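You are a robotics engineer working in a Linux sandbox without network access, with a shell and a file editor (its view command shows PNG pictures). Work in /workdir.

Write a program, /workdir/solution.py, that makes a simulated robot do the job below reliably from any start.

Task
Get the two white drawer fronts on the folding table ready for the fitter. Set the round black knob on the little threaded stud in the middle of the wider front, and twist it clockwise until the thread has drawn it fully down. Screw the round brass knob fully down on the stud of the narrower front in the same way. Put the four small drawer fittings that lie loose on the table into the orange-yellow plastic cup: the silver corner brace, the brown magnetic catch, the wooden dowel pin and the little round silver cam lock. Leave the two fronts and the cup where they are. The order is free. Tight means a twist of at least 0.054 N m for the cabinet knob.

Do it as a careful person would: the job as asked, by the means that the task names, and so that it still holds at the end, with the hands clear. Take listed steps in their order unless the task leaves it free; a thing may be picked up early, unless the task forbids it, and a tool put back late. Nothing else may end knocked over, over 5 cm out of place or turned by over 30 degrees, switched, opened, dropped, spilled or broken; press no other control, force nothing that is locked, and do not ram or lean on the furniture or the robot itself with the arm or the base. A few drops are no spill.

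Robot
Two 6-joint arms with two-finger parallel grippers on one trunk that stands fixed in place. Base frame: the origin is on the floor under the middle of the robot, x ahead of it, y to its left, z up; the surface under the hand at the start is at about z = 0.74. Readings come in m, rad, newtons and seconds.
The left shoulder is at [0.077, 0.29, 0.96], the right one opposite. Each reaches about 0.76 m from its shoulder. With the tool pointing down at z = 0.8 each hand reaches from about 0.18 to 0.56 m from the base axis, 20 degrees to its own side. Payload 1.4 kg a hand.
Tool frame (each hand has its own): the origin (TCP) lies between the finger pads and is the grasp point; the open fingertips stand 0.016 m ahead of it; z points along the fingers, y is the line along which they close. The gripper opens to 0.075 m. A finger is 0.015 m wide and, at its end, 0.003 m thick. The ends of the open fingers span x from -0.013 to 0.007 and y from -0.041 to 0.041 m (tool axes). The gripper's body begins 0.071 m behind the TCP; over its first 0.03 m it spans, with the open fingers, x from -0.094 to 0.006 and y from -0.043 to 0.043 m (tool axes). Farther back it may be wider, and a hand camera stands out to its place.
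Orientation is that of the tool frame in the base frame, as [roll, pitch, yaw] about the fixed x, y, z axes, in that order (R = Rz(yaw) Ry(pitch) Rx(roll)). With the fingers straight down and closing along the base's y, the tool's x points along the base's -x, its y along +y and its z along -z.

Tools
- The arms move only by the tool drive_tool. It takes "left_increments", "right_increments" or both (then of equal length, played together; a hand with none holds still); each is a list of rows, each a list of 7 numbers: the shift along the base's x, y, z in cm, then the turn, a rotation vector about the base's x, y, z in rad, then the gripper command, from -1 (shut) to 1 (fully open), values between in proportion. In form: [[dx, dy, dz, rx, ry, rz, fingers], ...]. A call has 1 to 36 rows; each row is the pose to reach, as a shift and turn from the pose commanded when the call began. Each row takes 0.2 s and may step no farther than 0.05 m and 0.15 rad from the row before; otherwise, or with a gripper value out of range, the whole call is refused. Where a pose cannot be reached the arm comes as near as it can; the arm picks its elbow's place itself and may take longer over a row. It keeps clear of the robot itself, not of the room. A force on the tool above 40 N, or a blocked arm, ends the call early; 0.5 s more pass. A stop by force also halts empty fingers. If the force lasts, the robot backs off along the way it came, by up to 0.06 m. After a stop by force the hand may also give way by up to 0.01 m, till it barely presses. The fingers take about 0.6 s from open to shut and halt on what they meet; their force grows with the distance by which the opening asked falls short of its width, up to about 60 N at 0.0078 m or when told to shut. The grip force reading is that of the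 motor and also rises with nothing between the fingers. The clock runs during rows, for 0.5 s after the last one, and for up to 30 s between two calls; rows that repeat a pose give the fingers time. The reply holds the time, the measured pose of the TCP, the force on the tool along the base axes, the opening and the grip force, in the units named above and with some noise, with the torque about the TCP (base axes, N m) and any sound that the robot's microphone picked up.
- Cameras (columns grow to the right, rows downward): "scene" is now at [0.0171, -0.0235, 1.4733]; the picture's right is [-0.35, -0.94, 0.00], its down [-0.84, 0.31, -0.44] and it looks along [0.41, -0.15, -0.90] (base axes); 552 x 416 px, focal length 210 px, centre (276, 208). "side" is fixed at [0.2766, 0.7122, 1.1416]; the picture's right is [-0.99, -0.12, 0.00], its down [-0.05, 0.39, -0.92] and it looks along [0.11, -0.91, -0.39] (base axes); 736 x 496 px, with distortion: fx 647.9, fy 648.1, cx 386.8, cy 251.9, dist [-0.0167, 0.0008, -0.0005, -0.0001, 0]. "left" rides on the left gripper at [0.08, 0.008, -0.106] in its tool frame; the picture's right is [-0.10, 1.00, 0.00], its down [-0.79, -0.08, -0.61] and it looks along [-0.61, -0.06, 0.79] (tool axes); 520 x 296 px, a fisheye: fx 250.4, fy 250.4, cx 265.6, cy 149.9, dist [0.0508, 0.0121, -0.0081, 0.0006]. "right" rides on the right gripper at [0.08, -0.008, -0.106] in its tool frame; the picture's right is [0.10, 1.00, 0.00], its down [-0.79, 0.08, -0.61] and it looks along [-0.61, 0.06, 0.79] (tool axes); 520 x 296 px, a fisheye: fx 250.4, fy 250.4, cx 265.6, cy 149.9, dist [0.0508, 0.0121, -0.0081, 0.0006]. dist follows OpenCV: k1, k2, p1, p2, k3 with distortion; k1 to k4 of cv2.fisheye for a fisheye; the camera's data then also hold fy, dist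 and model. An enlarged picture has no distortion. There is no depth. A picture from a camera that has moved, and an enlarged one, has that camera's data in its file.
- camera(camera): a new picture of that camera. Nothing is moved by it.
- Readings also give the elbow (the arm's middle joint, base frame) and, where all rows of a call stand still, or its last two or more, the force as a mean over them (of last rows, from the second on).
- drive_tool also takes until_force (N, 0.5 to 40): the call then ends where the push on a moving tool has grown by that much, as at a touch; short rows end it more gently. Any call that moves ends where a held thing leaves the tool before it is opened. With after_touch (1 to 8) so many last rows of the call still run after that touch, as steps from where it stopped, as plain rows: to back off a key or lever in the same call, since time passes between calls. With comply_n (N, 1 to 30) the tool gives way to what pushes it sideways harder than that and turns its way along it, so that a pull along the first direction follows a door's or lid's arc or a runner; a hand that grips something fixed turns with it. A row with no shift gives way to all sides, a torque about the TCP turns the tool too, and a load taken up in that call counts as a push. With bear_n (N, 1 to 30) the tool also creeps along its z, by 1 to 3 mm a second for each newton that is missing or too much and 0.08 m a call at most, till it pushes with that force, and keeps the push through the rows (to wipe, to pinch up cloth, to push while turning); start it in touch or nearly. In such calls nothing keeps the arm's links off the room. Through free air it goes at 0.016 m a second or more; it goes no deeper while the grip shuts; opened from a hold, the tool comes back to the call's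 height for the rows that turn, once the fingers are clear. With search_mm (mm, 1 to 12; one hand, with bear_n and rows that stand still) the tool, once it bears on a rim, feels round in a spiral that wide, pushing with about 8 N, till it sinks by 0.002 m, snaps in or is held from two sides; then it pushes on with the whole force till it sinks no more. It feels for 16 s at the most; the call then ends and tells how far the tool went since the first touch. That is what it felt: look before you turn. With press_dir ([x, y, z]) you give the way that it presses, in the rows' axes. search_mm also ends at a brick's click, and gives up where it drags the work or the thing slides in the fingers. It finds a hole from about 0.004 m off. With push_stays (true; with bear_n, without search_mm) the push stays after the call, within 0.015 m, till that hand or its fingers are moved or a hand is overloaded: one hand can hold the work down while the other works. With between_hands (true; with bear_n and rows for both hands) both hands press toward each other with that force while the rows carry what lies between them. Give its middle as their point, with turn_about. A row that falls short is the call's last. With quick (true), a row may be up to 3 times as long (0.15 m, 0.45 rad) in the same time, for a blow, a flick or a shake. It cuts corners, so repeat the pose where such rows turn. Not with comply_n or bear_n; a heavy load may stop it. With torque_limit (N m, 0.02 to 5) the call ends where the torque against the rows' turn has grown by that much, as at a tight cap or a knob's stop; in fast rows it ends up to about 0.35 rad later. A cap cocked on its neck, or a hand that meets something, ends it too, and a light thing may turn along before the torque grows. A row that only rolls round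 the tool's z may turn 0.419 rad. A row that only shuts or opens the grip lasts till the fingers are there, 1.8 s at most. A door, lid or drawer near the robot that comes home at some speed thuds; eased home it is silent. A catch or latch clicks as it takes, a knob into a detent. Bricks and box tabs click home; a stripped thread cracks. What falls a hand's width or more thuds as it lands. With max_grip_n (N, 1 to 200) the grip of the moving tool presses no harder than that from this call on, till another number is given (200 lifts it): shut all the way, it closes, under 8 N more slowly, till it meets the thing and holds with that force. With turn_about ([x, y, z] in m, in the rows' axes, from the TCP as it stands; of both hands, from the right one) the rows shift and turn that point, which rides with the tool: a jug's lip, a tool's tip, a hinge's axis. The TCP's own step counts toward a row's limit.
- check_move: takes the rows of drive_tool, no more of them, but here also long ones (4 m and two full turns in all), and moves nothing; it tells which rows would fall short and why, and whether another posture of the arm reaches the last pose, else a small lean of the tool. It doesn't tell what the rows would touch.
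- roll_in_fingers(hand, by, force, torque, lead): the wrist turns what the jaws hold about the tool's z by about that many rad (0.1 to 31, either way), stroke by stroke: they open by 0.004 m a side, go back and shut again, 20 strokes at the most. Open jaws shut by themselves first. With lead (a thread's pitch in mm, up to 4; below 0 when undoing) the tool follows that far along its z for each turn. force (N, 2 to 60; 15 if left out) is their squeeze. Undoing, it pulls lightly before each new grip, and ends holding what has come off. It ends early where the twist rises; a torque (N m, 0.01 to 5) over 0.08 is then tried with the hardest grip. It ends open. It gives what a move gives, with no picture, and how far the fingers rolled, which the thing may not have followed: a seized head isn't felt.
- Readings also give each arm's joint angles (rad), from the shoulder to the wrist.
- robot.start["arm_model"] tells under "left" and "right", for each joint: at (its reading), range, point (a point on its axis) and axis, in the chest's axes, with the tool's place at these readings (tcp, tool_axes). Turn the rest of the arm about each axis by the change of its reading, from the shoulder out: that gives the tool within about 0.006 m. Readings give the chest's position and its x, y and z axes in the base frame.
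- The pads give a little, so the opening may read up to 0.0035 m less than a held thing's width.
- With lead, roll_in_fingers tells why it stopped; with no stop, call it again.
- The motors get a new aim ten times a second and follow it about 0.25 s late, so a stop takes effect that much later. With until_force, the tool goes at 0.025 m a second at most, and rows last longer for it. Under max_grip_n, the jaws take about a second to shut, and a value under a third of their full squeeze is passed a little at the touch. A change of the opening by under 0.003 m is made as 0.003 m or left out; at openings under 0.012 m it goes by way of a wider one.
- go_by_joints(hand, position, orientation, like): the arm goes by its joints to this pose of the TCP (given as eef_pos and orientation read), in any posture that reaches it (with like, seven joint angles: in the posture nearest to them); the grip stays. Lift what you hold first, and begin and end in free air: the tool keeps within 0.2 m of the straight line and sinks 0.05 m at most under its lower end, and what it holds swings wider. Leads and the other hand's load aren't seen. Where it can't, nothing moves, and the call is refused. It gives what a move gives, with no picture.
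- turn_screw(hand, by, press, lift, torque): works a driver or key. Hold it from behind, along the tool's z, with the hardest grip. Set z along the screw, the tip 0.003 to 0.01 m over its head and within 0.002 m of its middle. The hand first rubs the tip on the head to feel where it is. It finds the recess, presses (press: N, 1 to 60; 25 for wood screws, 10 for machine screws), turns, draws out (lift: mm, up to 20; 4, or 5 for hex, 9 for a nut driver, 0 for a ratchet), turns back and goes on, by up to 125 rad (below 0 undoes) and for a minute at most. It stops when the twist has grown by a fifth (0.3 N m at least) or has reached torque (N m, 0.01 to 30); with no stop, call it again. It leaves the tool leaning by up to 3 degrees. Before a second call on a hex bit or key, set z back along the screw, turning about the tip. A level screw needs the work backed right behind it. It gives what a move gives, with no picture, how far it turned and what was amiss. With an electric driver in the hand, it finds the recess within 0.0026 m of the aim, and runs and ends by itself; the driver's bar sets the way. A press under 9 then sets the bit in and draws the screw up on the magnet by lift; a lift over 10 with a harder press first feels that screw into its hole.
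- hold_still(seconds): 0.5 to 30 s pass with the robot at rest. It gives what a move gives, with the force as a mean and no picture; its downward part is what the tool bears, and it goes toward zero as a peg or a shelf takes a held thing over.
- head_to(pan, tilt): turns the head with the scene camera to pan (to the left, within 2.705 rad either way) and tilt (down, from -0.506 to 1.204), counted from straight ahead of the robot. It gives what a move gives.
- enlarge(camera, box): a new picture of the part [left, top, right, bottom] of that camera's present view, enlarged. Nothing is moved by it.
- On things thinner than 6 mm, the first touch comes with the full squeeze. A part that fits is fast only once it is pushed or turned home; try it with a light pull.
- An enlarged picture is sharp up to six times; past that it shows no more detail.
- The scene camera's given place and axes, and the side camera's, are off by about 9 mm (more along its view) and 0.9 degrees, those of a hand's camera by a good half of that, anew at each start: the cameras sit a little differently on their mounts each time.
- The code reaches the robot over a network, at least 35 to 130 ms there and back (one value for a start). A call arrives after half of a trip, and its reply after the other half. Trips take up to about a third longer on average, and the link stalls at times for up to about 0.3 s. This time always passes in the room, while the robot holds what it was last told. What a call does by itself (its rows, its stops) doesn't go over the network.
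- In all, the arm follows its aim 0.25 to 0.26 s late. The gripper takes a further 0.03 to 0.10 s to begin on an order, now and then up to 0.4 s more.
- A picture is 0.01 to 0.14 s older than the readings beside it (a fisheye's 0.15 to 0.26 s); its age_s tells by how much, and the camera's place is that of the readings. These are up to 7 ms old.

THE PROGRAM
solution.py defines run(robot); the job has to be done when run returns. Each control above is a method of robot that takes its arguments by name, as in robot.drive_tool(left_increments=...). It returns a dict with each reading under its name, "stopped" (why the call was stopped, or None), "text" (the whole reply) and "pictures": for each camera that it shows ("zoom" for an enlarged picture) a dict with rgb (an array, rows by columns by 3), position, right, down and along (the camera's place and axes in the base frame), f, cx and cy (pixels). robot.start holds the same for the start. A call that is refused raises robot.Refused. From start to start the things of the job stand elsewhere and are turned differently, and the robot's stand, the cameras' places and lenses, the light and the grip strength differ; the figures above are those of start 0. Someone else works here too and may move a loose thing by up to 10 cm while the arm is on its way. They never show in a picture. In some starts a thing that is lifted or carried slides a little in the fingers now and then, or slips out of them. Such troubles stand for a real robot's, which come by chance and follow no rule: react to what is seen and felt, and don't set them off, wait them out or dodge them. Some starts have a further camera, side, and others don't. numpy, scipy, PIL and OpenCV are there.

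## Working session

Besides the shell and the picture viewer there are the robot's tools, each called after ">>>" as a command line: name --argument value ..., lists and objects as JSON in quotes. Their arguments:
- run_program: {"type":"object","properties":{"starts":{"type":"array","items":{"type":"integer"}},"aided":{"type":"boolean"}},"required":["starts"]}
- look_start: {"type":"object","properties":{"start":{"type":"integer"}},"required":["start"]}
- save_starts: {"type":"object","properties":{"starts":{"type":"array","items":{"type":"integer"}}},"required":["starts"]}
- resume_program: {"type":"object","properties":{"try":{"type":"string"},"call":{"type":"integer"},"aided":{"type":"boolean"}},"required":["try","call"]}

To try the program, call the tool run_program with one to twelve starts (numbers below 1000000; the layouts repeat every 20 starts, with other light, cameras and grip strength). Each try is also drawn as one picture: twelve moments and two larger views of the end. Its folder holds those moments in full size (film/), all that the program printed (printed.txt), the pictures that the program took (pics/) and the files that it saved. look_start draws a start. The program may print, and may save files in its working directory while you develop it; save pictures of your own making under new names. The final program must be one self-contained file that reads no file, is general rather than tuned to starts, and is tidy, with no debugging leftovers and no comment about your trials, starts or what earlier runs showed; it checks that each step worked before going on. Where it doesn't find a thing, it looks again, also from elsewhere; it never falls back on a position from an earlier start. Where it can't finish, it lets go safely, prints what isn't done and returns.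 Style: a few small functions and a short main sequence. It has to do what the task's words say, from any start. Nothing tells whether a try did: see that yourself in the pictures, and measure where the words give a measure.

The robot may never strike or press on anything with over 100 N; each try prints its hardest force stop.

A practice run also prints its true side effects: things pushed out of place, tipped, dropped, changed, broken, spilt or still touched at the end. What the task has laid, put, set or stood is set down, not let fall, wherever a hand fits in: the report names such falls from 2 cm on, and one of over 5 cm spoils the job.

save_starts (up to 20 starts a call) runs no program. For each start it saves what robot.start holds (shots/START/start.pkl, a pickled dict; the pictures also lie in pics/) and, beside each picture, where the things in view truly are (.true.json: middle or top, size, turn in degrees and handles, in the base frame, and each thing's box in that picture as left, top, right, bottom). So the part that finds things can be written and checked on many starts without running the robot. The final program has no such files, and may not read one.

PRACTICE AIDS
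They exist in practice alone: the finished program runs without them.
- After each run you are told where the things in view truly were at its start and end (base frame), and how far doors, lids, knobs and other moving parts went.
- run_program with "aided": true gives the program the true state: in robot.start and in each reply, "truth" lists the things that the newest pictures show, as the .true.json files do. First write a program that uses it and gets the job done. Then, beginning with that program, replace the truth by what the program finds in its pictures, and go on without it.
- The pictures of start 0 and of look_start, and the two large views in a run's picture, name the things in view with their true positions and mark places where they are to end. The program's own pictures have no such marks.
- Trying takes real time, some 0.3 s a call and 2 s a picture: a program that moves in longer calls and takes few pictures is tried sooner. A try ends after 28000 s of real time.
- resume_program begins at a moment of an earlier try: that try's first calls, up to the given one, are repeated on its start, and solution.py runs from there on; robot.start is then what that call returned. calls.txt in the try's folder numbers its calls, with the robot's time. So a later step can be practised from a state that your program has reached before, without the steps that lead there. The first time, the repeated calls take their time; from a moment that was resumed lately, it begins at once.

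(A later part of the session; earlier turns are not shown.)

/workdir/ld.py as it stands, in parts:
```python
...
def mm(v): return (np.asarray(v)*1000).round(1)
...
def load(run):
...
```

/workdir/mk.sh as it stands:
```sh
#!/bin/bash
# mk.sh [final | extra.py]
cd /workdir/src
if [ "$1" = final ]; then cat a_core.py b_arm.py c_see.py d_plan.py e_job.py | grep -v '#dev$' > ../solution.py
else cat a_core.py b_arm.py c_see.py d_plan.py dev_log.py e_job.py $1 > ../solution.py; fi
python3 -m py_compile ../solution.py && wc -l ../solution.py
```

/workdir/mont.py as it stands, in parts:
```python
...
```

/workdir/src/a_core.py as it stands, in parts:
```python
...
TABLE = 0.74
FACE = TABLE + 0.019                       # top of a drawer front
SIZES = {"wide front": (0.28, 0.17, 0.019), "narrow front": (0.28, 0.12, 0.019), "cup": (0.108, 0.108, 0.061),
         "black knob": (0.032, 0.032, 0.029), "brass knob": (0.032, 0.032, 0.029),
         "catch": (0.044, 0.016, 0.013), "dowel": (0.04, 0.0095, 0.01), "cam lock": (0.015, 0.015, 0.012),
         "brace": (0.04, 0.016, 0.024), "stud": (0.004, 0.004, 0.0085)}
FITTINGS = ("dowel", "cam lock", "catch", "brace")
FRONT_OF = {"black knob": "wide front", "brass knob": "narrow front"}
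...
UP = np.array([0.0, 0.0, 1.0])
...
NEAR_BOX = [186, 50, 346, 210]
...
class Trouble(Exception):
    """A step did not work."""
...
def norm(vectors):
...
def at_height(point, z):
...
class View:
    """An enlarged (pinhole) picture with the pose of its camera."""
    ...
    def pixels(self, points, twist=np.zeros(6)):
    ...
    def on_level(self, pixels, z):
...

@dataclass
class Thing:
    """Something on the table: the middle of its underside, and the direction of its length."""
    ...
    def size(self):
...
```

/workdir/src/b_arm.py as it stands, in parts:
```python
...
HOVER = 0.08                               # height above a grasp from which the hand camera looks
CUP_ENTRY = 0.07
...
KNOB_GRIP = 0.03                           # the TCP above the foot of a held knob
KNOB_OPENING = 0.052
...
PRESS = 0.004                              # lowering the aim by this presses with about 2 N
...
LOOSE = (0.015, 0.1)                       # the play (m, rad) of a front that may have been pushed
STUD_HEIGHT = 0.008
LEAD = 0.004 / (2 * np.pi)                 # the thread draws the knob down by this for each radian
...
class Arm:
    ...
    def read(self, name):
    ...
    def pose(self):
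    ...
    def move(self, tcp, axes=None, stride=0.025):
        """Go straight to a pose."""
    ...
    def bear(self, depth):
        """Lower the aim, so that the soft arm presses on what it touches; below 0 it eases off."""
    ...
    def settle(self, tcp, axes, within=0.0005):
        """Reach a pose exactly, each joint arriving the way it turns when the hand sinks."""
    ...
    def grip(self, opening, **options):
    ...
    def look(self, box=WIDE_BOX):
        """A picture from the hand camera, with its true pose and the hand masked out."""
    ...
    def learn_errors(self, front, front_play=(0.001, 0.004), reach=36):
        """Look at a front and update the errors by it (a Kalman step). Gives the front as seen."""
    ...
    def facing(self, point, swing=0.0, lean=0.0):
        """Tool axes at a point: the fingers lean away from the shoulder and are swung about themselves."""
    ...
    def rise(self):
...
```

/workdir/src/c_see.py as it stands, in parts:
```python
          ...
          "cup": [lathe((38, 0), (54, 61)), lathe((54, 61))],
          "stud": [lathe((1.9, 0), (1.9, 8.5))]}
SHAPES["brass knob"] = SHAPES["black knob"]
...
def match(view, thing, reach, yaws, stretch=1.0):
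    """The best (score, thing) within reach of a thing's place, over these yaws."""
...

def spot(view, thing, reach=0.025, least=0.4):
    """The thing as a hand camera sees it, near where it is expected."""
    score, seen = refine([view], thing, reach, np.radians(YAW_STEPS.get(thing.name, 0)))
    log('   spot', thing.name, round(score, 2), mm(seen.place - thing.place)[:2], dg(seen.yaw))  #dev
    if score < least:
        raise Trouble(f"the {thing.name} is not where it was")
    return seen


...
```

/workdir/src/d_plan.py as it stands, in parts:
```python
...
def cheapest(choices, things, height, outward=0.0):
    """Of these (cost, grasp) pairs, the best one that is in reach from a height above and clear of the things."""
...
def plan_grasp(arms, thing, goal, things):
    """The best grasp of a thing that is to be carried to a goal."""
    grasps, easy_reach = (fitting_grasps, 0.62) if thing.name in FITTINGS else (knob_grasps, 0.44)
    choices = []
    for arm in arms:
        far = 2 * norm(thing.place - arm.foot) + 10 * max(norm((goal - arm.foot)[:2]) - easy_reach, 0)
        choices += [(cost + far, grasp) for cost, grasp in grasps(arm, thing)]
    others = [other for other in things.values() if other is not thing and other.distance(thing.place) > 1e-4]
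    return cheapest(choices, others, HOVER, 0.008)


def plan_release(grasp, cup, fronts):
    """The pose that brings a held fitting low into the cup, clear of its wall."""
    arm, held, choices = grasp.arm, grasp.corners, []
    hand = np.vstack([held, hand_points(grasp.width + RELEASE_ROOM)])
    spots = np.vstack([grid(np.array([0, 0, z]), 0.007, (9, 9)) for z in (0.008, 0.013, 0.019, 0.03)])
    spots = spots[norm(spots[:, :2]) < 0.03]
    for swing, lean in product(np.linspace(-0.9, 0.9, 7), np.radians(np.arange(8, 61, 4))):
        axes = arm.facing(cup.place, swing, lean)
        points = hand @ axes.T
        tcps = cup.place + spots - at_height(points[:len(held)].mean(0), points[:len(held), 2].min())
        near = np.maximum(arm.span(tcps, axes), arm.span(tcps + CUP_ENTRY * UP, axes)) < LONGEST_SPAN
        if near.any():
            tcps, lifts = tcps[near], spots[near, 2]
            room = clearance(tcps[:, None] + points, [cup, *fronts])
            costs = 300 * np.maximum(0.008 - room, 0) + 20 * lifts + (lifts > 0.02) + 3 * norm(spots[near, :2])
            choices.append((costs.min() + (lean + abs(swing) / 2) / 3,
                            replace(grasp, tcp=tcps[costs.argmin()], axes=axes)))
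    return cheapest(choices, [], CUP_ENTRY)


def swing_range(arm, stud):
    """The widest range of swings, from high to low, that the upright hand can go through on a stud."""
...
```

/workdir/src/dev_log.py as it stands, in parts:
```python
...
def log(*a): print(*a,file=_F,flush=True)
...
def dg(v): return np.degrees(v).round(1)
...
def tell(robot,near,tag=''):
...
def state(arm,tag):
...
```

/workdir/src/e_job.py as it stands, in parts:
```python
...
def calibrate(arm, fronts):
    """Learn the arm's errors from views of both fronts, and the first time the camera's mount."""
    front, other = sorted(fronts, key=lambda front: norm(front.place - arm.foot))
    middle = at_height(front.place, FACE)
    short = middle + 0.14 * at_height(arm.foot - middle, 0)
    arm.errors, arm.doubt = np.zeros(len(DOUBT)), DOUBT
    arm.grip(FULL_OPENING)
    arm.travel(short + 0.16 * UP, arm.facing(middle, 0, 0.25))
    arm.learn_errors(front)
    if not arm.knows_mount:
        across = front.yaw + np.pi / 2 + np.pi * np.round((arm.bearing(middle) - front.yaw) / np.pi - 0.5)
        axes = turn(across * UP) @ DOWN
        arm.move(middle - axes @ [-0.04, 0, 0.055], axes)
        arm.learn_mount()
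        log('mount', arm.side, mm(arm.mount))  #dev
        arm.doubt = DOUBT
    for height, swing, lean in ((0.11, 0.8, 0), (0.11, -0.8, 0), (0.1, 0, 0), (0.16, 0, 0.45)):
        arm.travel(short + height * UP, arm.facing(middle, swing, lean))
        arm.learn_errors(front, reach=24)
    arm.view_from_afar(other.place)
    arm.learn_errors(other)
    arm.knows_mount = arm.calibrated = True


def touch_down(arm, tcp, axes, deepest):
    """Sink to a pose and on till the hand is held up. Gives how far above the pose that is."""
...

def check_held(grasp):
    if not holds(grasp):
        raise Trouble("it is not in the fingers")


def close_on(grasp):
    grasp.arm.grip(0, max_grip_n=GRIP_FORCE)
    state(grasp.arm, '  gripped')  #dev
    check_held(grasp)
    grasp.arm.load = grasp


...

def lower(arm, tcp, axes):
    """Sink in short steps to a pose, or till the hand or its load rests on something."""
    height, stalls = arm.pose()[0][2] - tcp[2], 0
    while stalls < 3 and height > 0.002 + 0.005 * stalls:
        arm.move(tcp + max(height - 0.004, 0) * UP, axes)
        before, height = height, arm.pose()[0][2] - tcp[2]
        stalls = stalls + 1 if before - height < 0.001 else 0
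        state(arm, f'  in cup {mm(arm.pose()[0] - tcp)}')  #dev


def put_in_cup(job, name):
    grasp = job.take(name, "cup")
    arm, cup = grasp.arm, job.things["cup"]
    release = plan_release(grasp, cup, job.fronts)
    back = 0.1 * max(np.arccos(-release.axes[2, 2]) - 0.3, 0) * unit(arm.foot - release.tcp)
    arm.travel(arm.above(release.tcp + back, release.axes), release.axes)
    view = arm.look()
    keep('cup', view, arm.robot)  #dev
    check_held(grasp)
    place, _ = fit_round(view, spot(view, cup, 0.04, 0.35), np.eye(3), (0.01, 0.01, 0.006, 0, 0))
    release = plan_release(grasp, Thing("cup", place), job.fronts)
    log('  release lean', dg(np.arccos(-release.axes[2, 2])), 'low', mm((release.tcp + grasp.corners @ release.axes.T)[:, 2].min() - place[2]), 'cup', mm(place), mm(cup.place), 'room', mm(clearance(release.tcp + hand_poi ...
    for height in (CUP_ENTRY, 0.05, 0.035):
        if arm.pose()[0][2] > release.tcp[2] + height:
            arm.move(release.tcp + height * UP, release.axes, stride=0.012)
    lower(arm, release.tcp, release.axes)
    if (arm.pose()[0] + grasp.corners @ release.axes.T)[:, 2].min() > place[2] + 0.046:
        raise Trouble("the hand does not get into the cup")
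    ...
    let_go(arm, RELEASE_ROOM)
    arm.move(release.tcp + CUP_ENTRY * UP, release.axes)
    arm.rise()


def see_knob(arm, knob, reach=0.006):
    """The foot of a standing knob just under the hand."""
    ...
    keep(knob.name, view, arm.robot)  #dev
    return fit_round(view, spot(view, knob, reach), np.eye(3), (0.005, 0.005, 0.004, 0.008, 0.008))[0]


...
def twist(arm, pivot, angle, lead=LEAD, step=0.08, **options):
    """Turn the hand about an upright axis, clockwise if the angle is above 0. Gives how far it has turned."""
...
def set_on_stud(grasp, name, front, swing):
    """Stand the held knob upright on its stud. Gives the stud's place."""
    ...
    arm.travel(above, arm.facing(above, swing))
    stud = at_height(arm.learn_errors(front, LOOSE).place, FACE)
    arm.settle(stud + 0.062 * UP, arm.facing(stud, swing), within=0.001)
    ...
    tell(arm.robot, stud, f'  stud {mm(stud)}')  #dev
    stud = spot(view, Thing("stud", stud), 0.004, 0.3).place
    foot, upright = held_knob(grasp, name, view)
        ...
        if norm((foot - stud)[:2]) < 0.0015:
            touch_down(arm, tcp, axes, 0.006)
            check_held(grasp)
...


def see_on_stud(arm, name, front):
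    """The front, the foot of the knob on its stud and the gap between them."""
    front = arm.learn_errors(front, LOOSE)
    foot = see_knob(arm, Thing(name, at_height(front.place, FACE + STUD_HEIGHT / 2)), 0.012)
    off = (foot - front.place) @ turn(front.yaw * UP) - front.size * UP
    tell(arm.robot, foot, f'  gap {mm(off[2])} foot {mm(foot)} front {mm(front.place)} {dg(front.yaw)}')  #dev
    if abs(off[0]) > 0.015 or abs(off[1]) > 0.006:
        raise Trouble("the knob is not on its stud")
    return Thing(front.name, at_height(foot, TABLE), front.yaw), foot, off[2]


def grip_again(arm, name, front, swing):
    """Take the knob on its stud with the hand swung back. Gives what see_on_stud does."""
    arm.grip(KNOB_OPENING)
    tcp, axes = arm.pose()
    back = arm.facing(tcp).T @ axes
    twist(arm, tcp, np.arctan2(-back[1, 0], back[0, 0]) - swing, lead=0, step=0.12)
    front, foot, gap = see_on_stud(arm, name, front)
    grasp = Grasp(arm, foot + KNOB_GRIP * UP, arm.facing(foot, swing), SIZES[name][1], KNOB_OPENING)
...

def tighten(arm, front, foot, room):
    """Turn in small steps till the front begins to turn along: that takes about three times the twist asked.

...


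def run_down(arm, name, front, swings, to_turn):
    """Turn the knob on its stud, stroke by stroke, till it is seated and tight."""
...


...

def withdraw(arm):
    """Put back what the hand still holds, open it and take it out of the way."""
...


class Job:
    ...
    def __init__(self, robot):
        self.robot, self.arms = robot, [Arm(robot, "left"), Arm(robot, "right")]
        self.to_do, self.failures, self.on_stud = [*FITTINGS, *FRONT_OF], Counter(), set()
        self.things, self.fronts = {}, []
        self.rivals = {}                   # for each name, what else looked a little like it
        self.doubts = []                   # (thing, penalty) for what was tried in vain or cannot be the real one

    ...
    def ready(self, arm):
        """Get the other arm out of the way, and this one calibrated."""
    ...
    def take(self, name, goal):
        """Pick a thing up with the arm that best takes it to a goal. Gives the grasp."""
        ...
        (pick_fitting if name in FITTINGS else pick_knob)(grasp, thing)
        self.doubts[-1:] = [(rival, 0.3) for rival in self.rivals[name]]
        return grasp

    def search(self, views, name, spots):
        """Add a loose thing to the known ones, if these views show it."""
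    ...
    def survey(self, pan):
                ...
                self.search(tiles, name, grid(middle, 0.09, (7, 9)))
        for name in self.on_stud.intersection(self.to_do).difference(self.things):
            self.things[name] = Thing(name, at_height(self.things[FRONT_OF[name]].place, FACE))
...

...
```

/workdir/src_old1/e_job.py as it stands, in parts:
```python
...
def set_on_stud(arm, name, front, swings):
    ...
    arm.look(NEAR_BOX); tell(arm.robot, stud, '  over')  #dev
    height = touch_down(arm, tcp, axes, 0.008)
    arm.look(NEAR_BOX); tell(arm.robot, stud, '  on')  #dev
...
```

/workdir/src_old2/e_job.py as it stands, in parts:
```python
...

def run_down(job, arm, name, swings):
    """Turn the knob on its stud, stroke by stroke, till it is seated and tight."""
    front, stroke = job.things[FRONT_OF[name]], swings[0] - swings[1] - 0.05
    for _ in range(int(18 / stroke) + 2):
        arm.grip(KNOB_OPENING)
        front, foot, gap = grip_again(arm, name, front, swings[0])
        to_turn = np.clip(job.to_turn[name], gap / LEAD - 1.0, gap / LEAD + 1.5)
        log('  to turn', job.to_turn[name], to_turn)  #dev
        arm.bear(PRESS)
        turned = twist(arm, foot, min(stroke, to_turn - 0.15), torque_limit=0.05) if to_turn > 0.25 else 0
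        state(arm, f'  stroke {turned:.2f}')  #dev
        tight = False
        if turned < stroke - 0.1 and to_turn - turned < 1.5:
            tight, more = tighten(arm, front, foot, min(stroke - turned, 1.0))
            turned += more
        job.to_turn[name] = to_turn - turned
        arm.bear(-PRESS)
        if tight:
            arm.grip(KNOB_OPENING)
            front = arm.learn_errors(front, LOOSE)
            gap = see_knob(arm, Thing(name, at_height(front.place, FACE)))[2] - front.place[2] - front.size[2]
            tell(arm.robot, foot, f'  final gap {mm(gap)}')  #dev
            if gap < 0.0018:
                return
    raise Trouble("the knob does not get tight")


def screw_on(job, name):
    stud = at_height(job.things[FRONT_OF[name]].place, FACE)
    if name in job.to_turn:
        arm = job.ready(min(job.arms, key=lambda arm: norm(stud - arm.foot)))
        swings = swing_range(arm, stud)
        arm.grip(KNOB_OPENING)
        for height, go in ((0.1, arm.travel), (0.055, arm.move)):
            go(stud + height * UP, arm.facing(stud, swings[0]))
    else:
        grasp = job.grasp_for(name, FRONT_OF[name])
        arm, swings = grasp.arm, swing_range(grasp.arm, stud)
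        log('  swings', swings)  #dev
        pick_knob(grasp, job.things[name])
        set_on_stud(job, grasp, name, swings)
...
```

View /workdir/runs/011_start59/film.png

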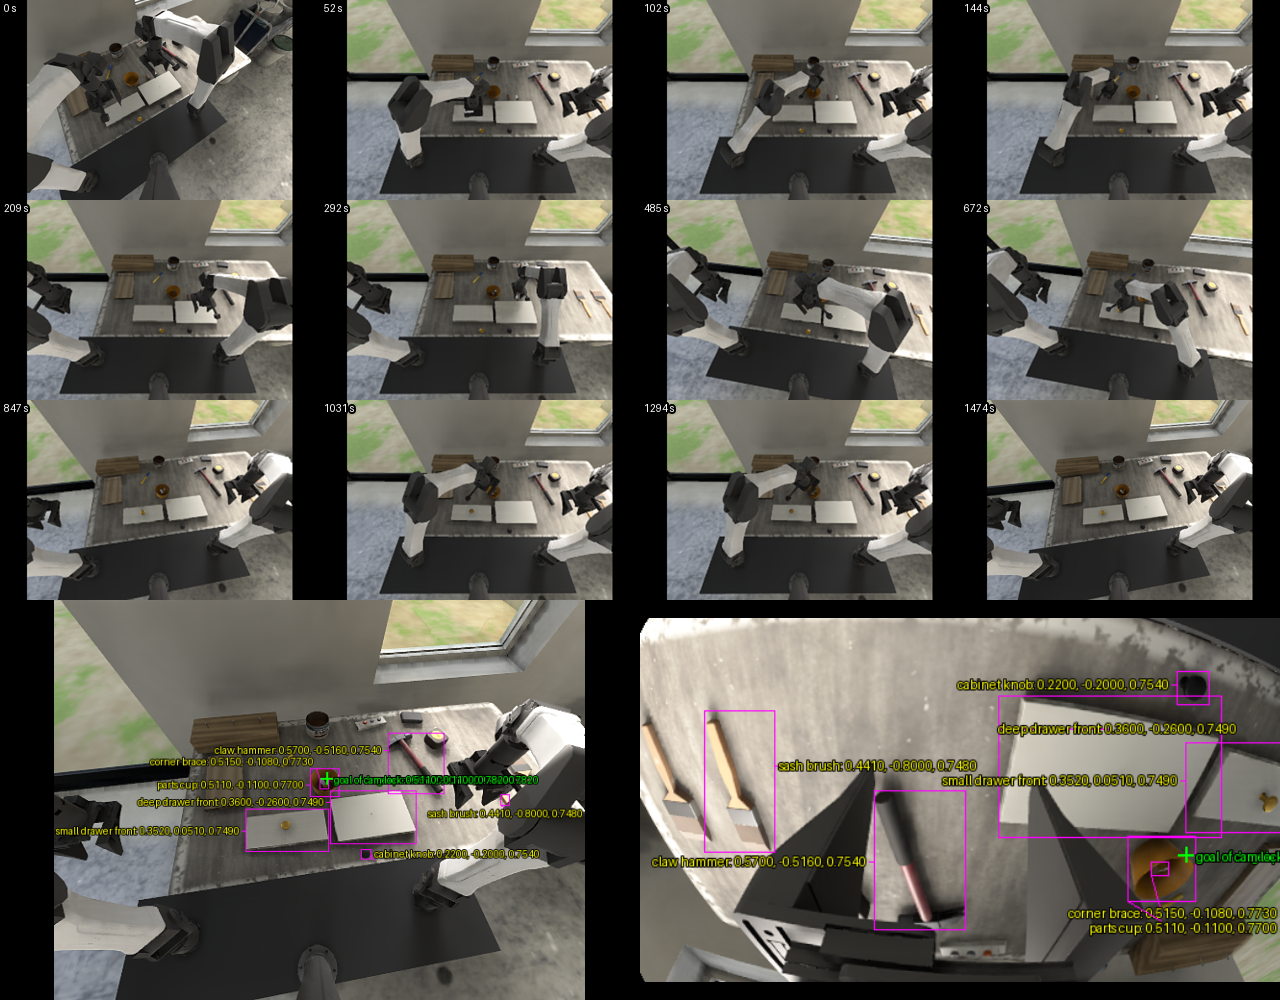

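```bash
cd /workdir && cat > t_a.py <<'E'
from ld import *
D=[d for d in load('runs/011_start59') if d['tag']=='black knob']
for d,pts in ((D[0],[(30,0),(300,215)]),(D[2],[(43,0),(300,172)])):
    v=d['v']
    for z in (.84,.85,.86,.866): print(z,[mm(v.on_level(np.array(p)*520/300,z))[:2] for p in pts])
D=load('runs/011_start59'); 
im=cv2.imread('runs/011_start59/film/11_1474s.png'); print(im.shape)
import json
j=json.load(open('runs/011_start59/pics/000_scene.json')); j['rgb']=cv2.imread('runs/011_start59/pics/000_scene.png'); v=View(j); im=cv2.resize(j['rgb'],None,fx=2,fy=2)
for z,c in ((.84,(0,0,255)),(.866,(0,255,0))):
    P=np.array([[.16,y,z] for y in np.linspace(-.45,.45,19)])
    for p in v.pixels(P): cv2.circle(im,tuple(int(x) for x in p*2),2,c,-1)
cv2.imwrite('/tmp/m.png',im[300:832,100:1000])
E
python3 t_a.py
```

```text
0.84 [array([ 168.1, -244.2]), array([ 170.6, -193.9])]
0.85 [array([ 164.5, -243.7]), array([ 166.5, -202.9])]
0.86 [array([ 160.9, -243.2]), array([ 162.5, -211.9])]
0.866 [array([ 158.8, -242.9]), array([ 160.1, -217.3])]
0.84 [array([ 169. , -244.6]), array([ 166.9, -203.7])]
0.85 [array([ 165.7, -244.3]), array([ 164. , -211.3])]
0.86 [array([ 162.3, -243.9]), array([ 161.1, -219. ])]
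0.866 [array([ 160.3, -243.7]), array([ 159.3, -223.5])]
(400, 640, 3)
```

View /tmp/m.png

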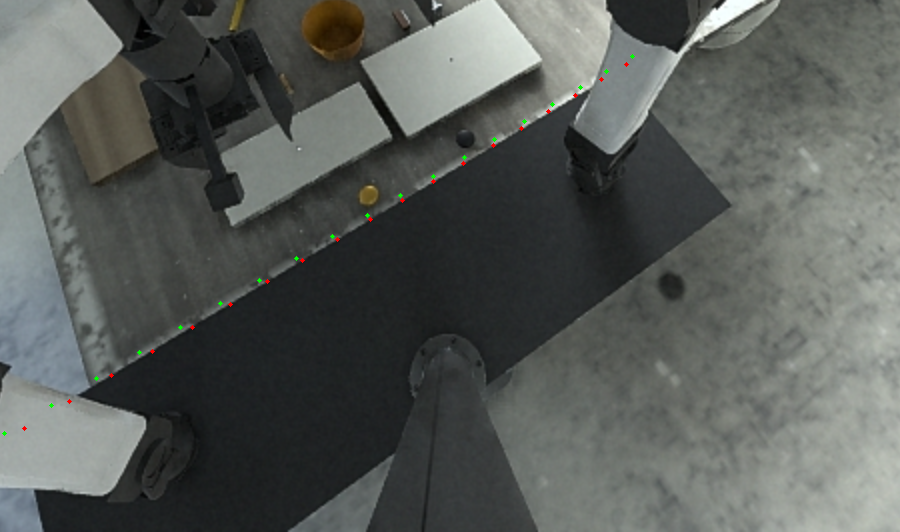

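```bash
cd /workdir && python3 - <<'E'
def sub(f,a,b,n=1):
    s=open(f).read(); assert s.count(a)>=1,(f,a); assert n==0 or s.count(a)==n,(f,a,s.count(a)); open(f,'w').write(s.replace(a,b))
def between(f,a,b,new):
    s=open(f).read(); i=s.index(a); j=s.index(b,i) if b else len(s); open(f,'w').write(s[:i]+new+s[j:])
A,B,C,D,J=['src/%s.py'%n for n in ('a_core','b_arm','c_see','d_plan','e_job')]
sub(A,'"stud": (0.004, 0.004, 0.0085)}','"stud": (0.004, 0.004, 0.008), "stand": (0.32, 0.9, 0.128)}')
sub(C,'(1.9, 8.5)','(1.9, 7.3)')
sub(D,'''@dataclass
class Grasp:''','''STAND = Thing("stand", TABLE * UP)         # the plate that carries the arms


@dataclass
class Grasp:''')
sub(D,'return cheapest(choices, others, HOVER, 0.008)','return cheapest(choices, [*others, STAND], HOVER, 0.008)')
sub(J,'stud = at_height(arm.learn_errors(front, LOOSE).place, FACE)','stud = arm.learn_errors(front, LOOSE).place + front.size * UP')
sub(J,'touch_down(arm, tcp, axes, 0.006)','touch_down(arm, tcp, axes, 0.008)')
between(J,'def see_on_stud','def tighten','''def see_on_stud(arm, name, front):
    """The front, the foot of the knob on its stud and the gap between them."""
    front = arm.learn_errors(front, LOOSE)
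    foot = see_knob(arm, Thing(name, at_height(front.place, FACE + STUD_HEIGHT / 2)), 0.012)
    gap = foot[2] - front.place[2] - front.size[2]
    tell(arm.robot, foot, f'  gap {mm(gap)} foot {mm(foot)} front {mm(front.place)} {dg(front.yaw)}')  #dev
    return Thing(front.name, at_height(foot, TABLE), front.yaw), foot, gap


def swing_back(arm, swing):
    """Let the knob go and swing the hand back round it."""
    arm.grip(KNOB_OPENING)
    tcp, axes = arm.pose()
    back = arm.facing(tcp).T @ axes
    twist(arm, tcp, np.arctan2(-back[1, 0], back[0, 0]) - swing, lead=0, step=0.12)


''')
between(J,'def run_down','def withdraw','''def run_down(job, arm, name, swings):
    """Turn the knob on its stud, stroke by stroke, till it is seated and tight."""
    front, stroke = job.things[FRONT_OF[name]], swings[0] - swings[1] - 0.05
    for _ in range(int(18 / stroke) + 2):
        swing_back(arm, swings[0])
        front, foot, gap = see_on_stud(arm, name, front)
        log('  to turn', round(job.to_turn[name], 2), round(gap / LEAD, 2))  #dev
        if gap < job.to_turn[name] * LEAD - 0.0035:
            del job.to_turn[name]
            raise Trouble("the thread has not taken")
        to_turn = np.clip(job.to_turn[name], gap / LEAD - 1.8, gap / LEAD + 1.5)
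        grasp = Grasp(arm, foot + KNOB_GRIP * UP, arm.facing(foot, swings[0]), SIZES[name][1], KNOB_OPENING)
        arm.settle(grasp.tcp, grasp.axes, within=0.0007)
        close_on(grasp)
        arm.bear(PRESS)
        turned = twist(arm, foot, min(stroke, to_turn - 0.15), torque_limit=0.05) if to_turn > 0.25 else 0
        job.to_turn[name], tight = to_turn - turned, False
        state(arm, f'  stroke {turned:.2f}')  #dev
        if turned < stroke - 0.1 and job.to_turn[name] < 1.5:
            tight, turned = tighten(arm, front, foot, min(stroke - turned, 1.0))
            job.to_turn[name] -= turned
        arm.bear(-PRESS)
        if tight:
            arm.grip(KNOB_OPENING)
            front, _, gap = see_on_stud(arm, name, front)
            if gap < 0.003:
                return
    raise Trouble("the knob does not get tight")


def screw_on(job, name):
    front = job.things[FRONT_OF[name]]
    stud = at_height(front.place, FACE)
    if name in job.to_turn and norm((job.things[name].place - stud)[:2]) < 0.02:
        arm = job.ready(min(job.arms, key=lambda arm: norm(stud - arm.foot)))
        swings = swing_range(arm, stud)
        arm.grip(KNOB_OPENING)
        for height, go in ((0.1, arm.travel), (0.055, arm.move)):
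            go(stud + height * UP, arm.facing(stud, swings[0]))
    else:
        grasp = job.take(name, front.name)
        arm, swings = grasp.arm, swing_range(grasp.arm, stud)
        log('  swings', swings)  #dev
        stud = set_on_stud(grasp, name, front, swings[0])
        arm.bear(PRESS)
        arm.load, job.to_turn[name] = None, STUD_HEIGHT / LEAD
        arm.look(NEAR_BOX); tell(arm.robot, stud, '  pressed'); state(arm, '  pressed')  #dev
        job.to_turn[name] -= twist(arm, stud, swings[0] - swings[1] - 0.1)
        arm.look(NEAR_BOX); tell(arm.robot, stud, '  turned'); state(arm, '  turned')  #dev
        arm.bear(-PRESS)
    run_down(job, arm, name, swings)
    arm.rise()


''')
sub(J,'''    check_held(grasp)
    grasp.arm.load = grasp
''','''    check_held(grasp)
''')
sub(J,'''    close_on(grasp)
    arm.rise()
    check_held(grasp)
''','''    close_on(grasp)
''')
sub(J,'''    close_on(grasp)
    arm.move(grasp.tcp + HOVER * UP, grasp.axes)
    check_held(grasp)
''','''    close_on(grasp)
''')
sub(J,'''        self.doubts[-1:] = [(rival, 0.3) for rival in self.rivals[name]]
''','''        self.doubts[-1:] = [(rival, 0.3) for rival in self.rivals.pop(name, [])]
        grasp.arm.load = grasp
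        grasp.arm.rise()
        check_held(grasp)
''')
sub(J,'self.to_do, self.failures, self.on_stud = [*FITTINGS, *FRONT_OF], Counter(), set()','self.to_do, self.failures = [*FITTINGS, *FRONT_OF], Counter()')
sub(J,'''        self.things, self.fronts = {}, []
''','''        self.things, self.fronts = {}, []
        self.to_turn = {}                  # for each knob on its stud, how far it should still turn
''')
sub(J,'for name in self.on_stud.intersection(self.to_do).difference(self.things):','for name in set(self.to_turn).intersection(self.to_do).difference(self.things):')
E
./mk.sh; python3 t_a.py >/dev/null; grep -n -E "TROUBLE" runs/011_*/dev.txt | grep -v -E "start41|start59"
```

```text
1229 ../solution.py
runs/011_start46/dev.txt:13:TROUBLE dowel the front's edges are not where they were 18
runs/011_start46/dev.txt:74:TROUBLE cam lock the cam lock is not where it was 115
runs/011_start47/dev.txt:71:TROUBLE cam lock the hand does not get into the cup 118
runs/011_start47/dev.txt:128:TROUBLE catch the catch is not where it was 214
runs/011_start47/dev.txt:266:TROUBLE brass knob the front is not where it was 444
runs/011_start50/dev.txt:204:TROUBLE brass knob the hand has touched nothing 340
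runs/011_start51/dev.txt:80:TROUBLE catch the catch is not where it was 131
runs/011_start51/dev.txt:105:TROUBLE catch out of reach 167
runs/011_start56/dev.txt:78:TROUBLE catch the catch is not where it was 129
runs/011_start56/dev.txt:461:TROUBLE dowel the dowel is not where it was 660
```

```bash
cd /workdir && sed -n 44,71p runs/011_start47/dev.txt | cut -c1-170; echo ...; sed -n 255,266p runs/011_start47/dev.txt | cut -c1-200; echo 51; sed -n 76,112p runs/011_start51/dev.txt | grep -v -E "surprise|learn" | cut -c1-200; echo 56; sed -n 448,470p runs/011_start56/dev.txt | grep -v -E "surprise|learn"| cut -c1-200
```

```text
   surprise 0.8
   learn [4.5 2.1 0.2] [ 1.5  1.9 -0.1] rest [ 0.2 -0.2  0.2] [0.  0.1 0. ]
mount left [2.2 2.4 1.9]
   surprise 0.1
   learn [ 1.3 -5.8  3.2] [ 0.   0.1 -0.3] rest [ 0.  -0.1  0. ] [0. 0. 0.]
   surprise 2.0
   learn [ 0.6  3.4 -1.4] [-0.2  0.2  0.4] rest [ 0.3  0.9 -0.3] [0.  0.1 0.2]
   surprise 2.4
   learn [-2.8 -1.1 -0.6] [ 0.1 -0.7 -0.2] rest [-2.1 -0.4 -0.8] [ 0.  -0.5 -0.1]
   surprise 4.2
   learn [-3.3 -1.  -0.5] [ 0.6 -0.1  0.1] rest [-1.9 -0.7  0.1] [ 0.3  0.1 -0. ]
   surprise 7.1
   learn [1.  4.2 0.8] [0.6 0.4 0.2] rest [0.8 2.8 0.8] [0.5 0.3 0.2]
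  grasp left [527.9  74.1 757. ] z [13.4 -6.5] y [24.9 51.6  0. ] 41.0
   spot cam lock 0.66 [ 3.  -0.1] 0.0
   spot cam lock 0.68 [-0.5 -0.8] 0.0
  down 1.0 2.4 # 102 t 184.8 tcp [531.6  71.8 759.4] z [13.5 -6.3] j6 0.007 F [-1.   0.8  1.2] T [ 0.01  0.03 -0.02] w 0.041 0.1
  touch 2.4 lean 15.0 off [-2.9  3.4  0.1]
  down 1.0 3.5 # 105 t 189.0 tcp [529.5  73.9 762.9] z [13.8 -6.5] j6 0.005 F [-5.6  2.1  1.2] T [-0.01 -0.01 -0.01] w 0.041 0.1
  gripped # 107 t 192.8 tcp [529.4  74.1 763. ] z [13.5 -6.9] j6 0.007 F [ 1.6 -1.  -0.6] T [0.01 0.01 0.08] w 0.0138 21.1
   spot cup 0.56 [ 9.4 -9.4] 0.0
   round cup [-7.6  5.4  4.8] [0. 0.] 0.89
  release lean 44.0 low 19.0 cup [ 562.3 -120.4  744.8] [ 560.6 -116.3  740. ] room 9.6
  in cup [-1.7  0.8 26.8] # 115 t 207.9 tcp [ 568.1 -128.1  808.6] z [ 30.1 -25.5] j6 0.017 F [ 2.6 -1.4 -1. ] T [ 0.03  0.   -0.04] w 0.0138 21.3
  in cup [ 0.2 -0.8 27. ] # 116 t 209.1 tcp [ 570.  -129.8  808.8] z [ 30.7 -25.7] j6 0.009 F [ 2.9 -2.9  0.3] T [-0.03  0.08 -0.03] w 0.0138 20.9
  in cup [ 0.6 -0.1 26.8] # 117 t 210.3 tcp [ 570.4 -129.1  808.6] z [ 30.8 -25.6] j6 0.012 F [-5.5  5.2  0.4] T [-0.03 -0.03 -0.03] w 0.0138 21.1
  in cup [ 2.3 -1.8 27.4] # 118 t 211.5 tcp [ 572.1 -130.7  809.2] z [ 30.8 -26.1] j6 0.012 F [-7.1  5.3  0.3] T [ 0.01 -0.05 -0.01] w 0.0138 21.7
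TROUBLE cam lock the hand does not get into the cup 118
...
   surprise 1.0
   learn [7.8 1.2 3.2] [ 1.5  2.  -0. ] rest [ 0.2 -0.2  0.3] [0.1 0.1 0. ]
   surprise 2.0
   learn [ 1.2 -1.8  1. ] [-0.1 -0.  -0.4] rest [ 0.3 -0.6  0.2] [-0.1 -0.1 -0.2]
   surprise 2.5
   learn [ 1.3  2.  -1.9] [-0.4  0.2  0.2] rest [ 0.7  0.8 -0.6] [-0.1  0.1  0.2]
   surprise 1.2
   learn [-1.5 -1.1 -0.8] [-0.  -0.3 -0.2] rest [-1.3 -0.7 -0.8] [-0.  -0.3 -0.2]
   surprise 4.0
   learn [-3.  -1.1 -0.7] [ 0.5  0.  -0. ] rest [-2.1 -0.9 -0.2] [ 0.3  0.1 -0. ]
   surprise 100.3
TROUBLE brass knob the front is not where it was 444
51
  grasp right [633.  -78.4 756.5] z [32.8 -1.6] y [ 2.8 57.2  0. ] 42.0
   spot catch 0.61 [13.8 -2.8] -1.2
   spot catch 0.0 [0. 0.] -1.2
TROUBLE catch the catch is not where it was 131
fronts [(0.91, 515.9, -111.1, 740.0, 90.0), (0.87, 504.6, 188.2, 740.0, 89.4)]
  found cup [(0.81, 667.0, 41.0, 740.0, 0.0), (0.81, 668.0, 41.0, 740.0, 0.0), (0.19, 370.0, 162.0, 740.0, 0.0)]
  found black knob [(0.79, 376.0, -46.0, 740.0, 0.0), (0.28, 291.0, -274.0, 740.0, 0.0), (0.27, 412.0, -220.0, 740.0, 0.0)]
  found brass knob [(0.75, 378.0, 134.0, 740.0, 0.0), (0.22, 694.0, 5.0, 740.0, 0.0), (0.22, 694.0, 5.0, 740.0, 0.0)]
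  found catch [(0.66, 704.0, -35.0, 740.0, 0.0), (0.65, 704.0, -35.0, 740.0, 0.0), (0.41, 634.0, 378.0, 740.0, 89.2)]
  found brace [(0.66, 646.0, -149.0, 740.0, -2.4), (0.41, 477.0, 43.0, 740.0, 180.0), (0.36, 261.0, 290.0, 740.0, 226.8)]
  found dowel [(-0.17, 703.0, 361.0, 740.0, -2.8), (-0.21, 704.0, 361.0, 740.0, -2.8), (-0.24, 705.0, 361.0, 740.0, -2.8)]
  found cam lock [(0.25, 674.0, -34.0, 740.0, 80.0), (-0.02, 309.0, 164.0, 740.0, 126.0), (-0.04, 317.0, 450.0, 740.0, 98.0)]
== catch 141 711 237.8
  grasp right [696.1 -38.2 759.4] z [43.9  7.3] y [ 0.  56.2 11.4] 42.0
   spot catch 0.52 [12.5 -1.2] -3.6
   spot catch 0.54 [6.4 1.8] -3.6
TROUBLE catch out of reach 167
fronts [(0.89, 514.9, -112.7, 740.0, 89.4), (0.88, 505.0, 190.1, 740.0, 89.4)]
  found cup [(0.79, 663.0, 51.0, 740.0, 0.0), (0.79, 663.0, 50.0, 740.0, 0.0), (0.18, 368.0, 157.0, 740.0, 0.0)]
  found black knob [(0.8, 373.0, -46.0, 740.0, 0.0), (0.28, 289.0, -269.0, 740.0, 0.0), (0.28, 288.0, -269.0, 740.0, 0.0)]
  found brass knob [(0.78, 376.0, 134.0, 740.0, 0.0), (0.25, 690.0, 13.0, 740.0, 0.0), (0.24, 690.0, 13.0, 740.0, 0.0)]
  found catch [(0.54, 701.0, -35.0, 740.0, 2.4), (0.54, 701.0, -35.0, 740.0, 2.4), (0.41, 632.0, 374.0, 740.0, 89.2)]
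  found brace [(0.62, 643.0, -149.0, 740.0, 0.0), (0.34, 260.0, 294.0, 740.0, 226.8), (0.32, 534.0, 45.0, 740.0, 174.4)]
  found dowel [(0.39, 635.0, 427.0, 740.0, 104.0)]
56
  grasp left [478.  219.1 756. ] z [0. 0.] y [-57.1  -4.8   0. ] 35.5
   spot dowel 0.41 [3.2 6.9] 92.4
   spot dowel 0.38 [0.9 0.9] 92.4
TROUBLE dowel the dowel is not where it was 660
fronts [(0.77, 351.3, -270.1, 740.0, 88.0), (0.85, 345.7, 31.9, 740.0, 84.6)]
  found cup [(0.78, 507.0, -115.0, 740.0, 0.0), (0.78, 508.0, -114.0, 740.0, 0.0), (0.23, 322.0, 68.0, 759.0, 0.0)]
  found catch [(0.54, 684.0, -516.0, 740.0, 10.4), (0.48, 495.0, 222.0, 740.0, 85.2), (0.27, 342.0, 49.0, 759.0, 128.4)]
  found brace [(0.48, 339.0, -250.0, 759.0, 325.2), (0.47, 344.0, -252.0, 759.0, 329.2), (0.45, 415.0, -98.0, 740.0, 81.2)]
  found dowel [(0.47, 479.0, 221.0, 740.0, 96.0), (0.35, 683.0, -2.0, 740.0, 148.0), (0.12, 508.0, 209.0, 740.0, 2.4)]
  found cam lock [(0.29, 350.0, -258.0, 759.0, 46.0), (0.29, 363.0, 29.0, 759.0, 14.0), (0.23, 345.0, -253.0, 759.0, 40.0)]
END [] 3343
```

```bash
cd /workdir && cat > t_low.py <<'E'
import glob,re,sys,ast
import numpy as np
TR={'dowel':'dowel ','cam':'cam lo','catch':'magnet','brace':'corner'}
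for run in sorted(glob.glob(sys.argv[1]+'_*')):
    rows=[];name='';last=False
    for l in open(run+'/dev.txt'):
        if l.startswith('=='): name=l.split()[1]
        if 'release lean' in l: rows.append([f"{run.split('start')[1]} {name:5s} ln {l.split()[2][:2]} low {l.split()[4][:-2]:2s} rm {l.split()[-1]:4s}",[]]); last=True
        elif 'in cup' in l:
            v=[float(x) for x in re.search(r'in cup \[([^\]]*)\]',l).group(1).split()]
            F=[float(x) for x in re.search(r' F \[([^\]]*)\]',l).group(1).split()]
            rows[-1][1].append(f"{v[2]:.0f}"); rows[-1][2:]=[f"xy {np.hypot(v[0],v[1]):.0f} Fz {F[2]:.0f}"]
        elif last and l.startswith('   # ') and '[(' in l:
            t=[t for t in ast.literal_eval(l[l.index('[('):]) if t[0]==TR[name]]; last=False
            if t: rows[-1].append(f"foot {t[0][4]*1000-740:.0f}")
    for r in rows: print(r[0],' '.join(r[1]),'|',*r[2:])
E
python3 t_low.py runs/011; python3 - <<'E'
import glob,re,ast,collections
H=collections.defaultdict(list)
for f in glob.glob('/workdir/runs/01[01]_*/dev.txt'):
    for l in open(f):
        m=re.match(r'   spot (.*?) (-?[\d.]+) \[',l)
        if m: H[m.group(1)].append(float(m.group(2)))
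for k,v in H.items(): print(k,len(v),sorted(v)[:14])
E
```

```text
41 dowel ln 36 low 13 rm 8.4  35 32 28 21 12 13 7 4 -0 | xy 1 Fz 1 foot 11
41 cam   ln 40 low 13 rm 8.0  26 25 21 19 15 12 4 3 3 | xy 2 Fz 1 foot 14
41 catch ln 44 low 19 rm 6.6  32 28 25 20 20 9 11 6 -0 | xy 2 Fz 0 foot 15
41 brace ln 48 low 30 rm 9.3  32 27 26 20 16 14 9 5 1 | xy 1 Fz 1 foot 32
43 dowel ln 28 low 8  rm 9.2  28 24 21 16 14 13 4 2 0 | xy 0 Fz 2 foot 7
43 cam   ln 32 low 8  rm 10.9 30 25 21 13 12 10 9 6 6 | xy 2 Fz 3 foot 13
43 catch ln 28 low 8  rm 7.9  30 28 22 18 14 11 7 5 4 | xy 4 Fz 3 foot 11
43 brace ln 24 low 13 rm 8.2  26 23 18 14 14 13 13 | xy 2 Fz 3 foot 24
44 dowel ln 24 low 8  rm 13.5 27 32 26 19 18 12 8 2 5 | xy 2 Fz 1 foot 13
44 cam   ln 24 low 8  rm 11.3 37 30 25 25 19 17 8 7 5 4 | xy 2 Fz 1 foot 13
44 catch ln 24 low 8  rm 10.1 36 29 28 22 21 19 18 17 17 16 | xy 4 Fz 4 foot 22
44 brace ln 24 low 13 rm 9.5  33 23 33 21 20 13 11 11 7 6 | xy 2 Fz 3 foot 19
46 dowel ln 24 low 8  rm 12.4 42 42 30 28 25 22 22 18 15 6 1 | xy 3 Fz -1 foot 7
46 cam   ln 24 low 8  rm 9.8  36 29 20 18 18 13 6 6 | xy 1 Fz 2 foot 13
46 catch ln 24 low 8  rm 10.5 30 32 29 22 20 11 11 7 6 | xy 4 Fz 1 foot 14
46 brace ln 24 low 8  rm 7.8  28 27 25 25 24 23 22 22 21 | xy 4 Fz 6 foot 28
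47 dowel ln 16 low 8  rm 17.9 28 24 22 17 16 11 10 6 -1 | xy 2 Fz 2 foot 7
47 cam   ln 44 low 19 rm 9.6  27 27 27 27 | xy 3 Fz 0
47 cam   ln 44 low 19 rm 9.6  25 26 25 24 19 7 13 -1 | xy 5 Fz -1 foot 14
47 catch ln 16 low 8  rm 14.6 29 24 22 18 15 6 6 | xy 2 Fz 2 foot 14
47 brace ln 12 low 8  rm 10.3 36 31 28 23 18 16 11 11 11 | xy 2 Fz 2 foot 20
50 dowel ln 36 low 8  rm 7.9  32 26 25 22 19 12 12 2 3 | xy 3 Fz 1 foot 12
50 cam   ln 36 low 8  rm 7.9  35 37 31 28 25 12 13 6 4 6 | xy 1 Fz 1 foot 14
50 catch ln 20 low 8  rm 12.6 21 23 21 16 10 5 5 | xy 1 Fz 2 foot 11
50 brace ln 16 low 8  rm 8.2  25 25 17 17 17 16 15 15 15 | xy 2 Fz 5 foot 24
51 dowel ln 40 low 19 rm 8.9  23 16 18 18 15 15 13 1 | xy 3 Fz -1 foot 11
51 cam   ln 44 low 19 rm 9.9  31 22 22 21 16 7 8 4 5 | xy 2 Fz -0 foot 23
51 brace ln 52 low 19 rm 2.2  28 30 16 24 16 7 9 5 4 | xy 1 Fz 3 foot 22
51 catch ln 56 low 30 rm 9.5  30 28 21 19 17 14 10 6 3 -3 | xy 1 Fz 1 foot 31
52 dowel ln 48 low 19 rm 7.3  30 28 19 18 14 8 4 1 | xy 2 Fz 2 foot 17
52 cam   ln 48 low 19 rm 4.8  36 29 29 24 18 18 12 5 3 -3 | xy 2 Fz 0 foot 13
52 catch ln 52 low 30 rm 10.0 30 27 17 21 12 14 6 1 | xy 2 Fz 1 foot 28
52 brace ln 48 low 30 rm 9.2  36 34 26 32 32 29 24 10 11 4 6 | xy 3 Fz 2 foot 26
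53 dowel ln 52 low 19 rm 5.5  29 28 22 20 16 11 11 4 -1 | xy 1 Fz 2 foot 17
53 cam   ln 52 low 19 rm 6.7  30 29 22 19 16 8 4 2 | xy 1 Fz 2 foot 18
53 catch ln 32 low 13 rm 9.1  29 24 17 13 14 13 8 1 | xy 3 Fz 1 foot 14
53 brace ln 28 low 19 rm 8.1  33 28 19 20 14 13 8 4 -2 | xy 2 Fz 1 foot 16
54 dowel ln 28 low 8  rm 10.8 26 17 20 13 10 6 1 | xy 1 Fz 1 foot 8
54 cam   ln 52 low 19 rm 2.1  28 33 25 24 20 3 19 -2 | xy 5 Fz -2 foot 16
54 catch ln 28 low 8  rm 8.9  31 26 25 23 21 13 7 7 7 | xy 6 Fz 2 foot 13
54 brace ln 28 low 19 rm 8.6  30 25 21 19 16 11 9 9 8 | xy 1 Fz 4 foot 26
56 dowel ln 40 low 13 rm 9.2  32 31 27 21 17 11 8 4 0 | xy 0 Fz 2 foot 9
56 cam   ln 40 low 8  rm 7.9  24 17 15 10 8 8 7 | xy 2 Fz 3 foot 12
56 catch ln 12 low 8  rm 12.6 35 27 24 20 18 12 8 5 4 3 | xy 2 Fz 4 foot 13
56 brace ln 8. low 8  rm 12.3 31 25 22 18 16 16 15 15 | xy 1 Fz 5 foot 25
59 dowel ln 36 low 8  rm 8.6  30 24 24 21 13 14 8 6 1 | xy 2 Fz 1 foot 8
59 cam   ln 36 low 8  rm 8.7  38 37 19 23 18 17 11 4 4 | xy 3 Fz 2 foot 13
59 catch ln 8. low 8  rm 9.2  35 31 28 24 21 18 12 6 3 4 | xy 2 Fz 1 foot 11
59 brace ln 8. low 8  rm 12.3 30 22 22 22 22 | xy 2 Fz 4 foot 26
dowel 62 [0.38, 0.41, 0.6, 0.66, 0.68, 0.69, 0.7, 0.7, 0.7, 0.71, 0.72, 0.73, 0.73, 0.74]
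cup 94 [0.32, 0.39, 0.41, 0.41, 0.43, 0.44, 0.45, 0.46, 0.48, 0.5, 0.52, 0.54, 0.54, 0.54]
catch 52 [0.0, 0.27, 0.32, 0.51, 0.52, 0.53, 0.54, 0.54, 0.55, 0.61, 0.63, 0.63, 0.63, 0.64]
brace 44 [0.56, 0.56, 0.57, 0.57, 0.61, 0.61, 0.61, 0.61, 0.61, 0.61, 0.62, 0.62, 0.63, 0.63]
black knob 199 [0.0, 0.0, 0.02, 0.04, 0.48, 0.5, 0.51, 0.52, 0.52, 0.52, 0.52, 0.52, 0.53, 0.53]
stud 44 [0.34, 0.35, 0.36, 0.4, 0.44, 0.45, 0.46, 0.47, 0.48, 0.5, 0.5, 0.53, 0.53, 0.53]
brass knob 209 [0.42, 0.46, 0.48, 0.48, 0.49, 0.5, 0.5, 0.5, 0.51, 0.51, 0.51, 0.52, 0.52, 0.52]
cam lock 51 [0.3, 0.32, 0.44, 0.58, 0.6, 0.65, 0.66, 0.66, 0.67, 0.67, 0.67, 0.68, 0.68, 0.68]
```

```bash
cd /workdir && grep -h -E "^   # [0-9]+ (drive_tool|hold_still)" runs/01[01]_*/dev.txt | sed -E 's/^   # [0-9]+ //' | cut -c1-90 | sed -E 's/[0-9.]+/N/g' | sort | uniq -c | sort -rn | head; python3 - <<'E'
def sub(f,a,b,n=1):
    s=open(f).read(); assert s.count(a)>=1,(f,a); assert n==0 or s.count(a)==n,(f,a,s.count(a)); open(f,'w').write(s.replace(a,b))
def between(f,a,b,new):
    s=open(f).read(); i=s.index(a); j=s.index(b,i) if b else len(s); open(f,'w').write(s[:i]+new+s[j:])
A,B,C,D,J=['src/%s.py'%n for n in ('a_core','b_arm','c_see','d_plan','e_job')]
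between(J,'def lower','def put_in_cup','''def lower(arm, z):
    """Sink in short steps to a height, or till the hand or its load rests on something."""
    height, stalls = arm.pose()[0][2] - z, 0
    while stalls < 5 and height > 0.002 + 0.005 * stalls:
        arm.bear(0.004)
        before, height = height, arm.pose()[0][2] - z
        stalls = stalls + 1 if before - height < 0.001 else 0
        state(arm, f'  in cup {mm(arm.pose()[0] - arm.goal)}')  #dev


''')
sub(J,'''    for height in (CUP_ENTRY, 0.05, 0.035):
        if arm.pose()[0][2] > release.tcp[2] + height:
            arm.move(release.tcp + height * UP, release.axes, stride=0.012)
    lower(arm, release.tcp, release.axes)
''','''    arm.move(release.tcp + CUP_ENTRY * UP, release.axes)
    arm.settle(release.tcp + 0.045 * UP, release.axes, within=0.002)
    arm.goal = release.tcp  #dev
    lower(arm, release.tcp[2])
''')
sub(J,'spot(view, cup, 0.04, 0.35)','spot(view, cup, 0.04, 0.25)')
sub(J,'Thing("stud", stud), 0.004, 0.3)','Thing("stud", stud), 0.004, 0.2)')
sub(J,'arm.learn_errors(other)','arm.learn_errors(other, (0.003, 0.03))')
sub(C,'reach=0.025, least=0.4)','reach=0.025, least=0.43)')
sub(J,'spot(view, knob, reach), np.eye(3)','spot(view, knob, reach, 0.3), np.eye(3)')
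sub(D,'for z in (0.008, 0.013, 0.019, 0.03)]','for z in (0.008, 0.012, 0.017, 0.023, 0.03)]')
sub(D,'20 * lifts + (lifts > 0.02)','20 * lifts + 80 * np.maximum(lifts - 0.017, 0)')
E
python3 - <<'E'
import glob,re,ast,collections
first=collections.defaultdict(list); late=collections.defaultdict(list)
for f in glob.glob('/workdir/runs/011_*/dev.txt'):
    L=open(f).read().split('fronts [')
    for blk,T in ((L[1],first),(L[-1],late)):
        for l in blk.split('\n')[:9]:
            m=re.match(r'  found (.*?) (\[.*)',l)
            if m:
                c=ast.literal_eval(m.group(2)); 
                if c: T[m.group(1)].append(c[0][0])
for k in first: print(k,sorted(first[k]),'| end',sorted(late[k])[::-1][:6])
E
```

```text
     14 drive_tool {'stops so far': N}
     12 drive_tool STOP stopped in row N (right hand): the torque grew by the amount asked; the c
      1 drive_tool STOP stopped in row N (right hand): the arm was blocked; the commanded pose is 
cup [0.66, 0.66, 0.67, 0.72, 0.72, 0.74, 0.79, 0.8, 0.8, 0.81, 0.81, 0.83] | end [0.84, 0.83, 0.83, 0.82, 0.81, 0.78]
black knob [0.72, 0.78, 0.78, 0.79, 0.79, 0.8, 0.81, 0.83, 0.83, 0.85, 0.85, 0.87] | end [0.37, 0.36, 0.3]
brass knob [0.74, 0.75, 0.8, 0.81, 0.81, 0.81, 0.82, 0.83, 0.83, 0.83, 0.84, 0.87] | end [0.82]
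catch [0.63, 0.66, 0.69, 0.69, 0.69, 0.71, 0.73, 0.74, 0.76, 0.78, 0.8, 0.82] | end [0.54, 0.53, 0.39, 0.39, 0.3, 0.29]
brace [0.64, 0.65, 0.65, 0.66, 0.67, 0.68, 0.7, 0.7, 0.73, 0.74, 0.76, 0.81] | end [0.56, 0.5, 0.49, 0.49, 0.49, 0.48]
dowel [0.86, 0.86, 0.89, 0.9, 0.92, 0.93, 0.94, 0.95, 0.95, 0.95, 0.97, 0.98] | end [0.47, 0.42, 0.41, 0.37, 0.37, 0.36]
cam lock [0.5, 0.52, 0.62, 0.67, 0.67, 0.68, 0.71, 0.73, 0.74, 0.74, 0.75, 0.75] | end [0.39, 0.39, 0.38, 0.37, 0.36, 0.32]
```

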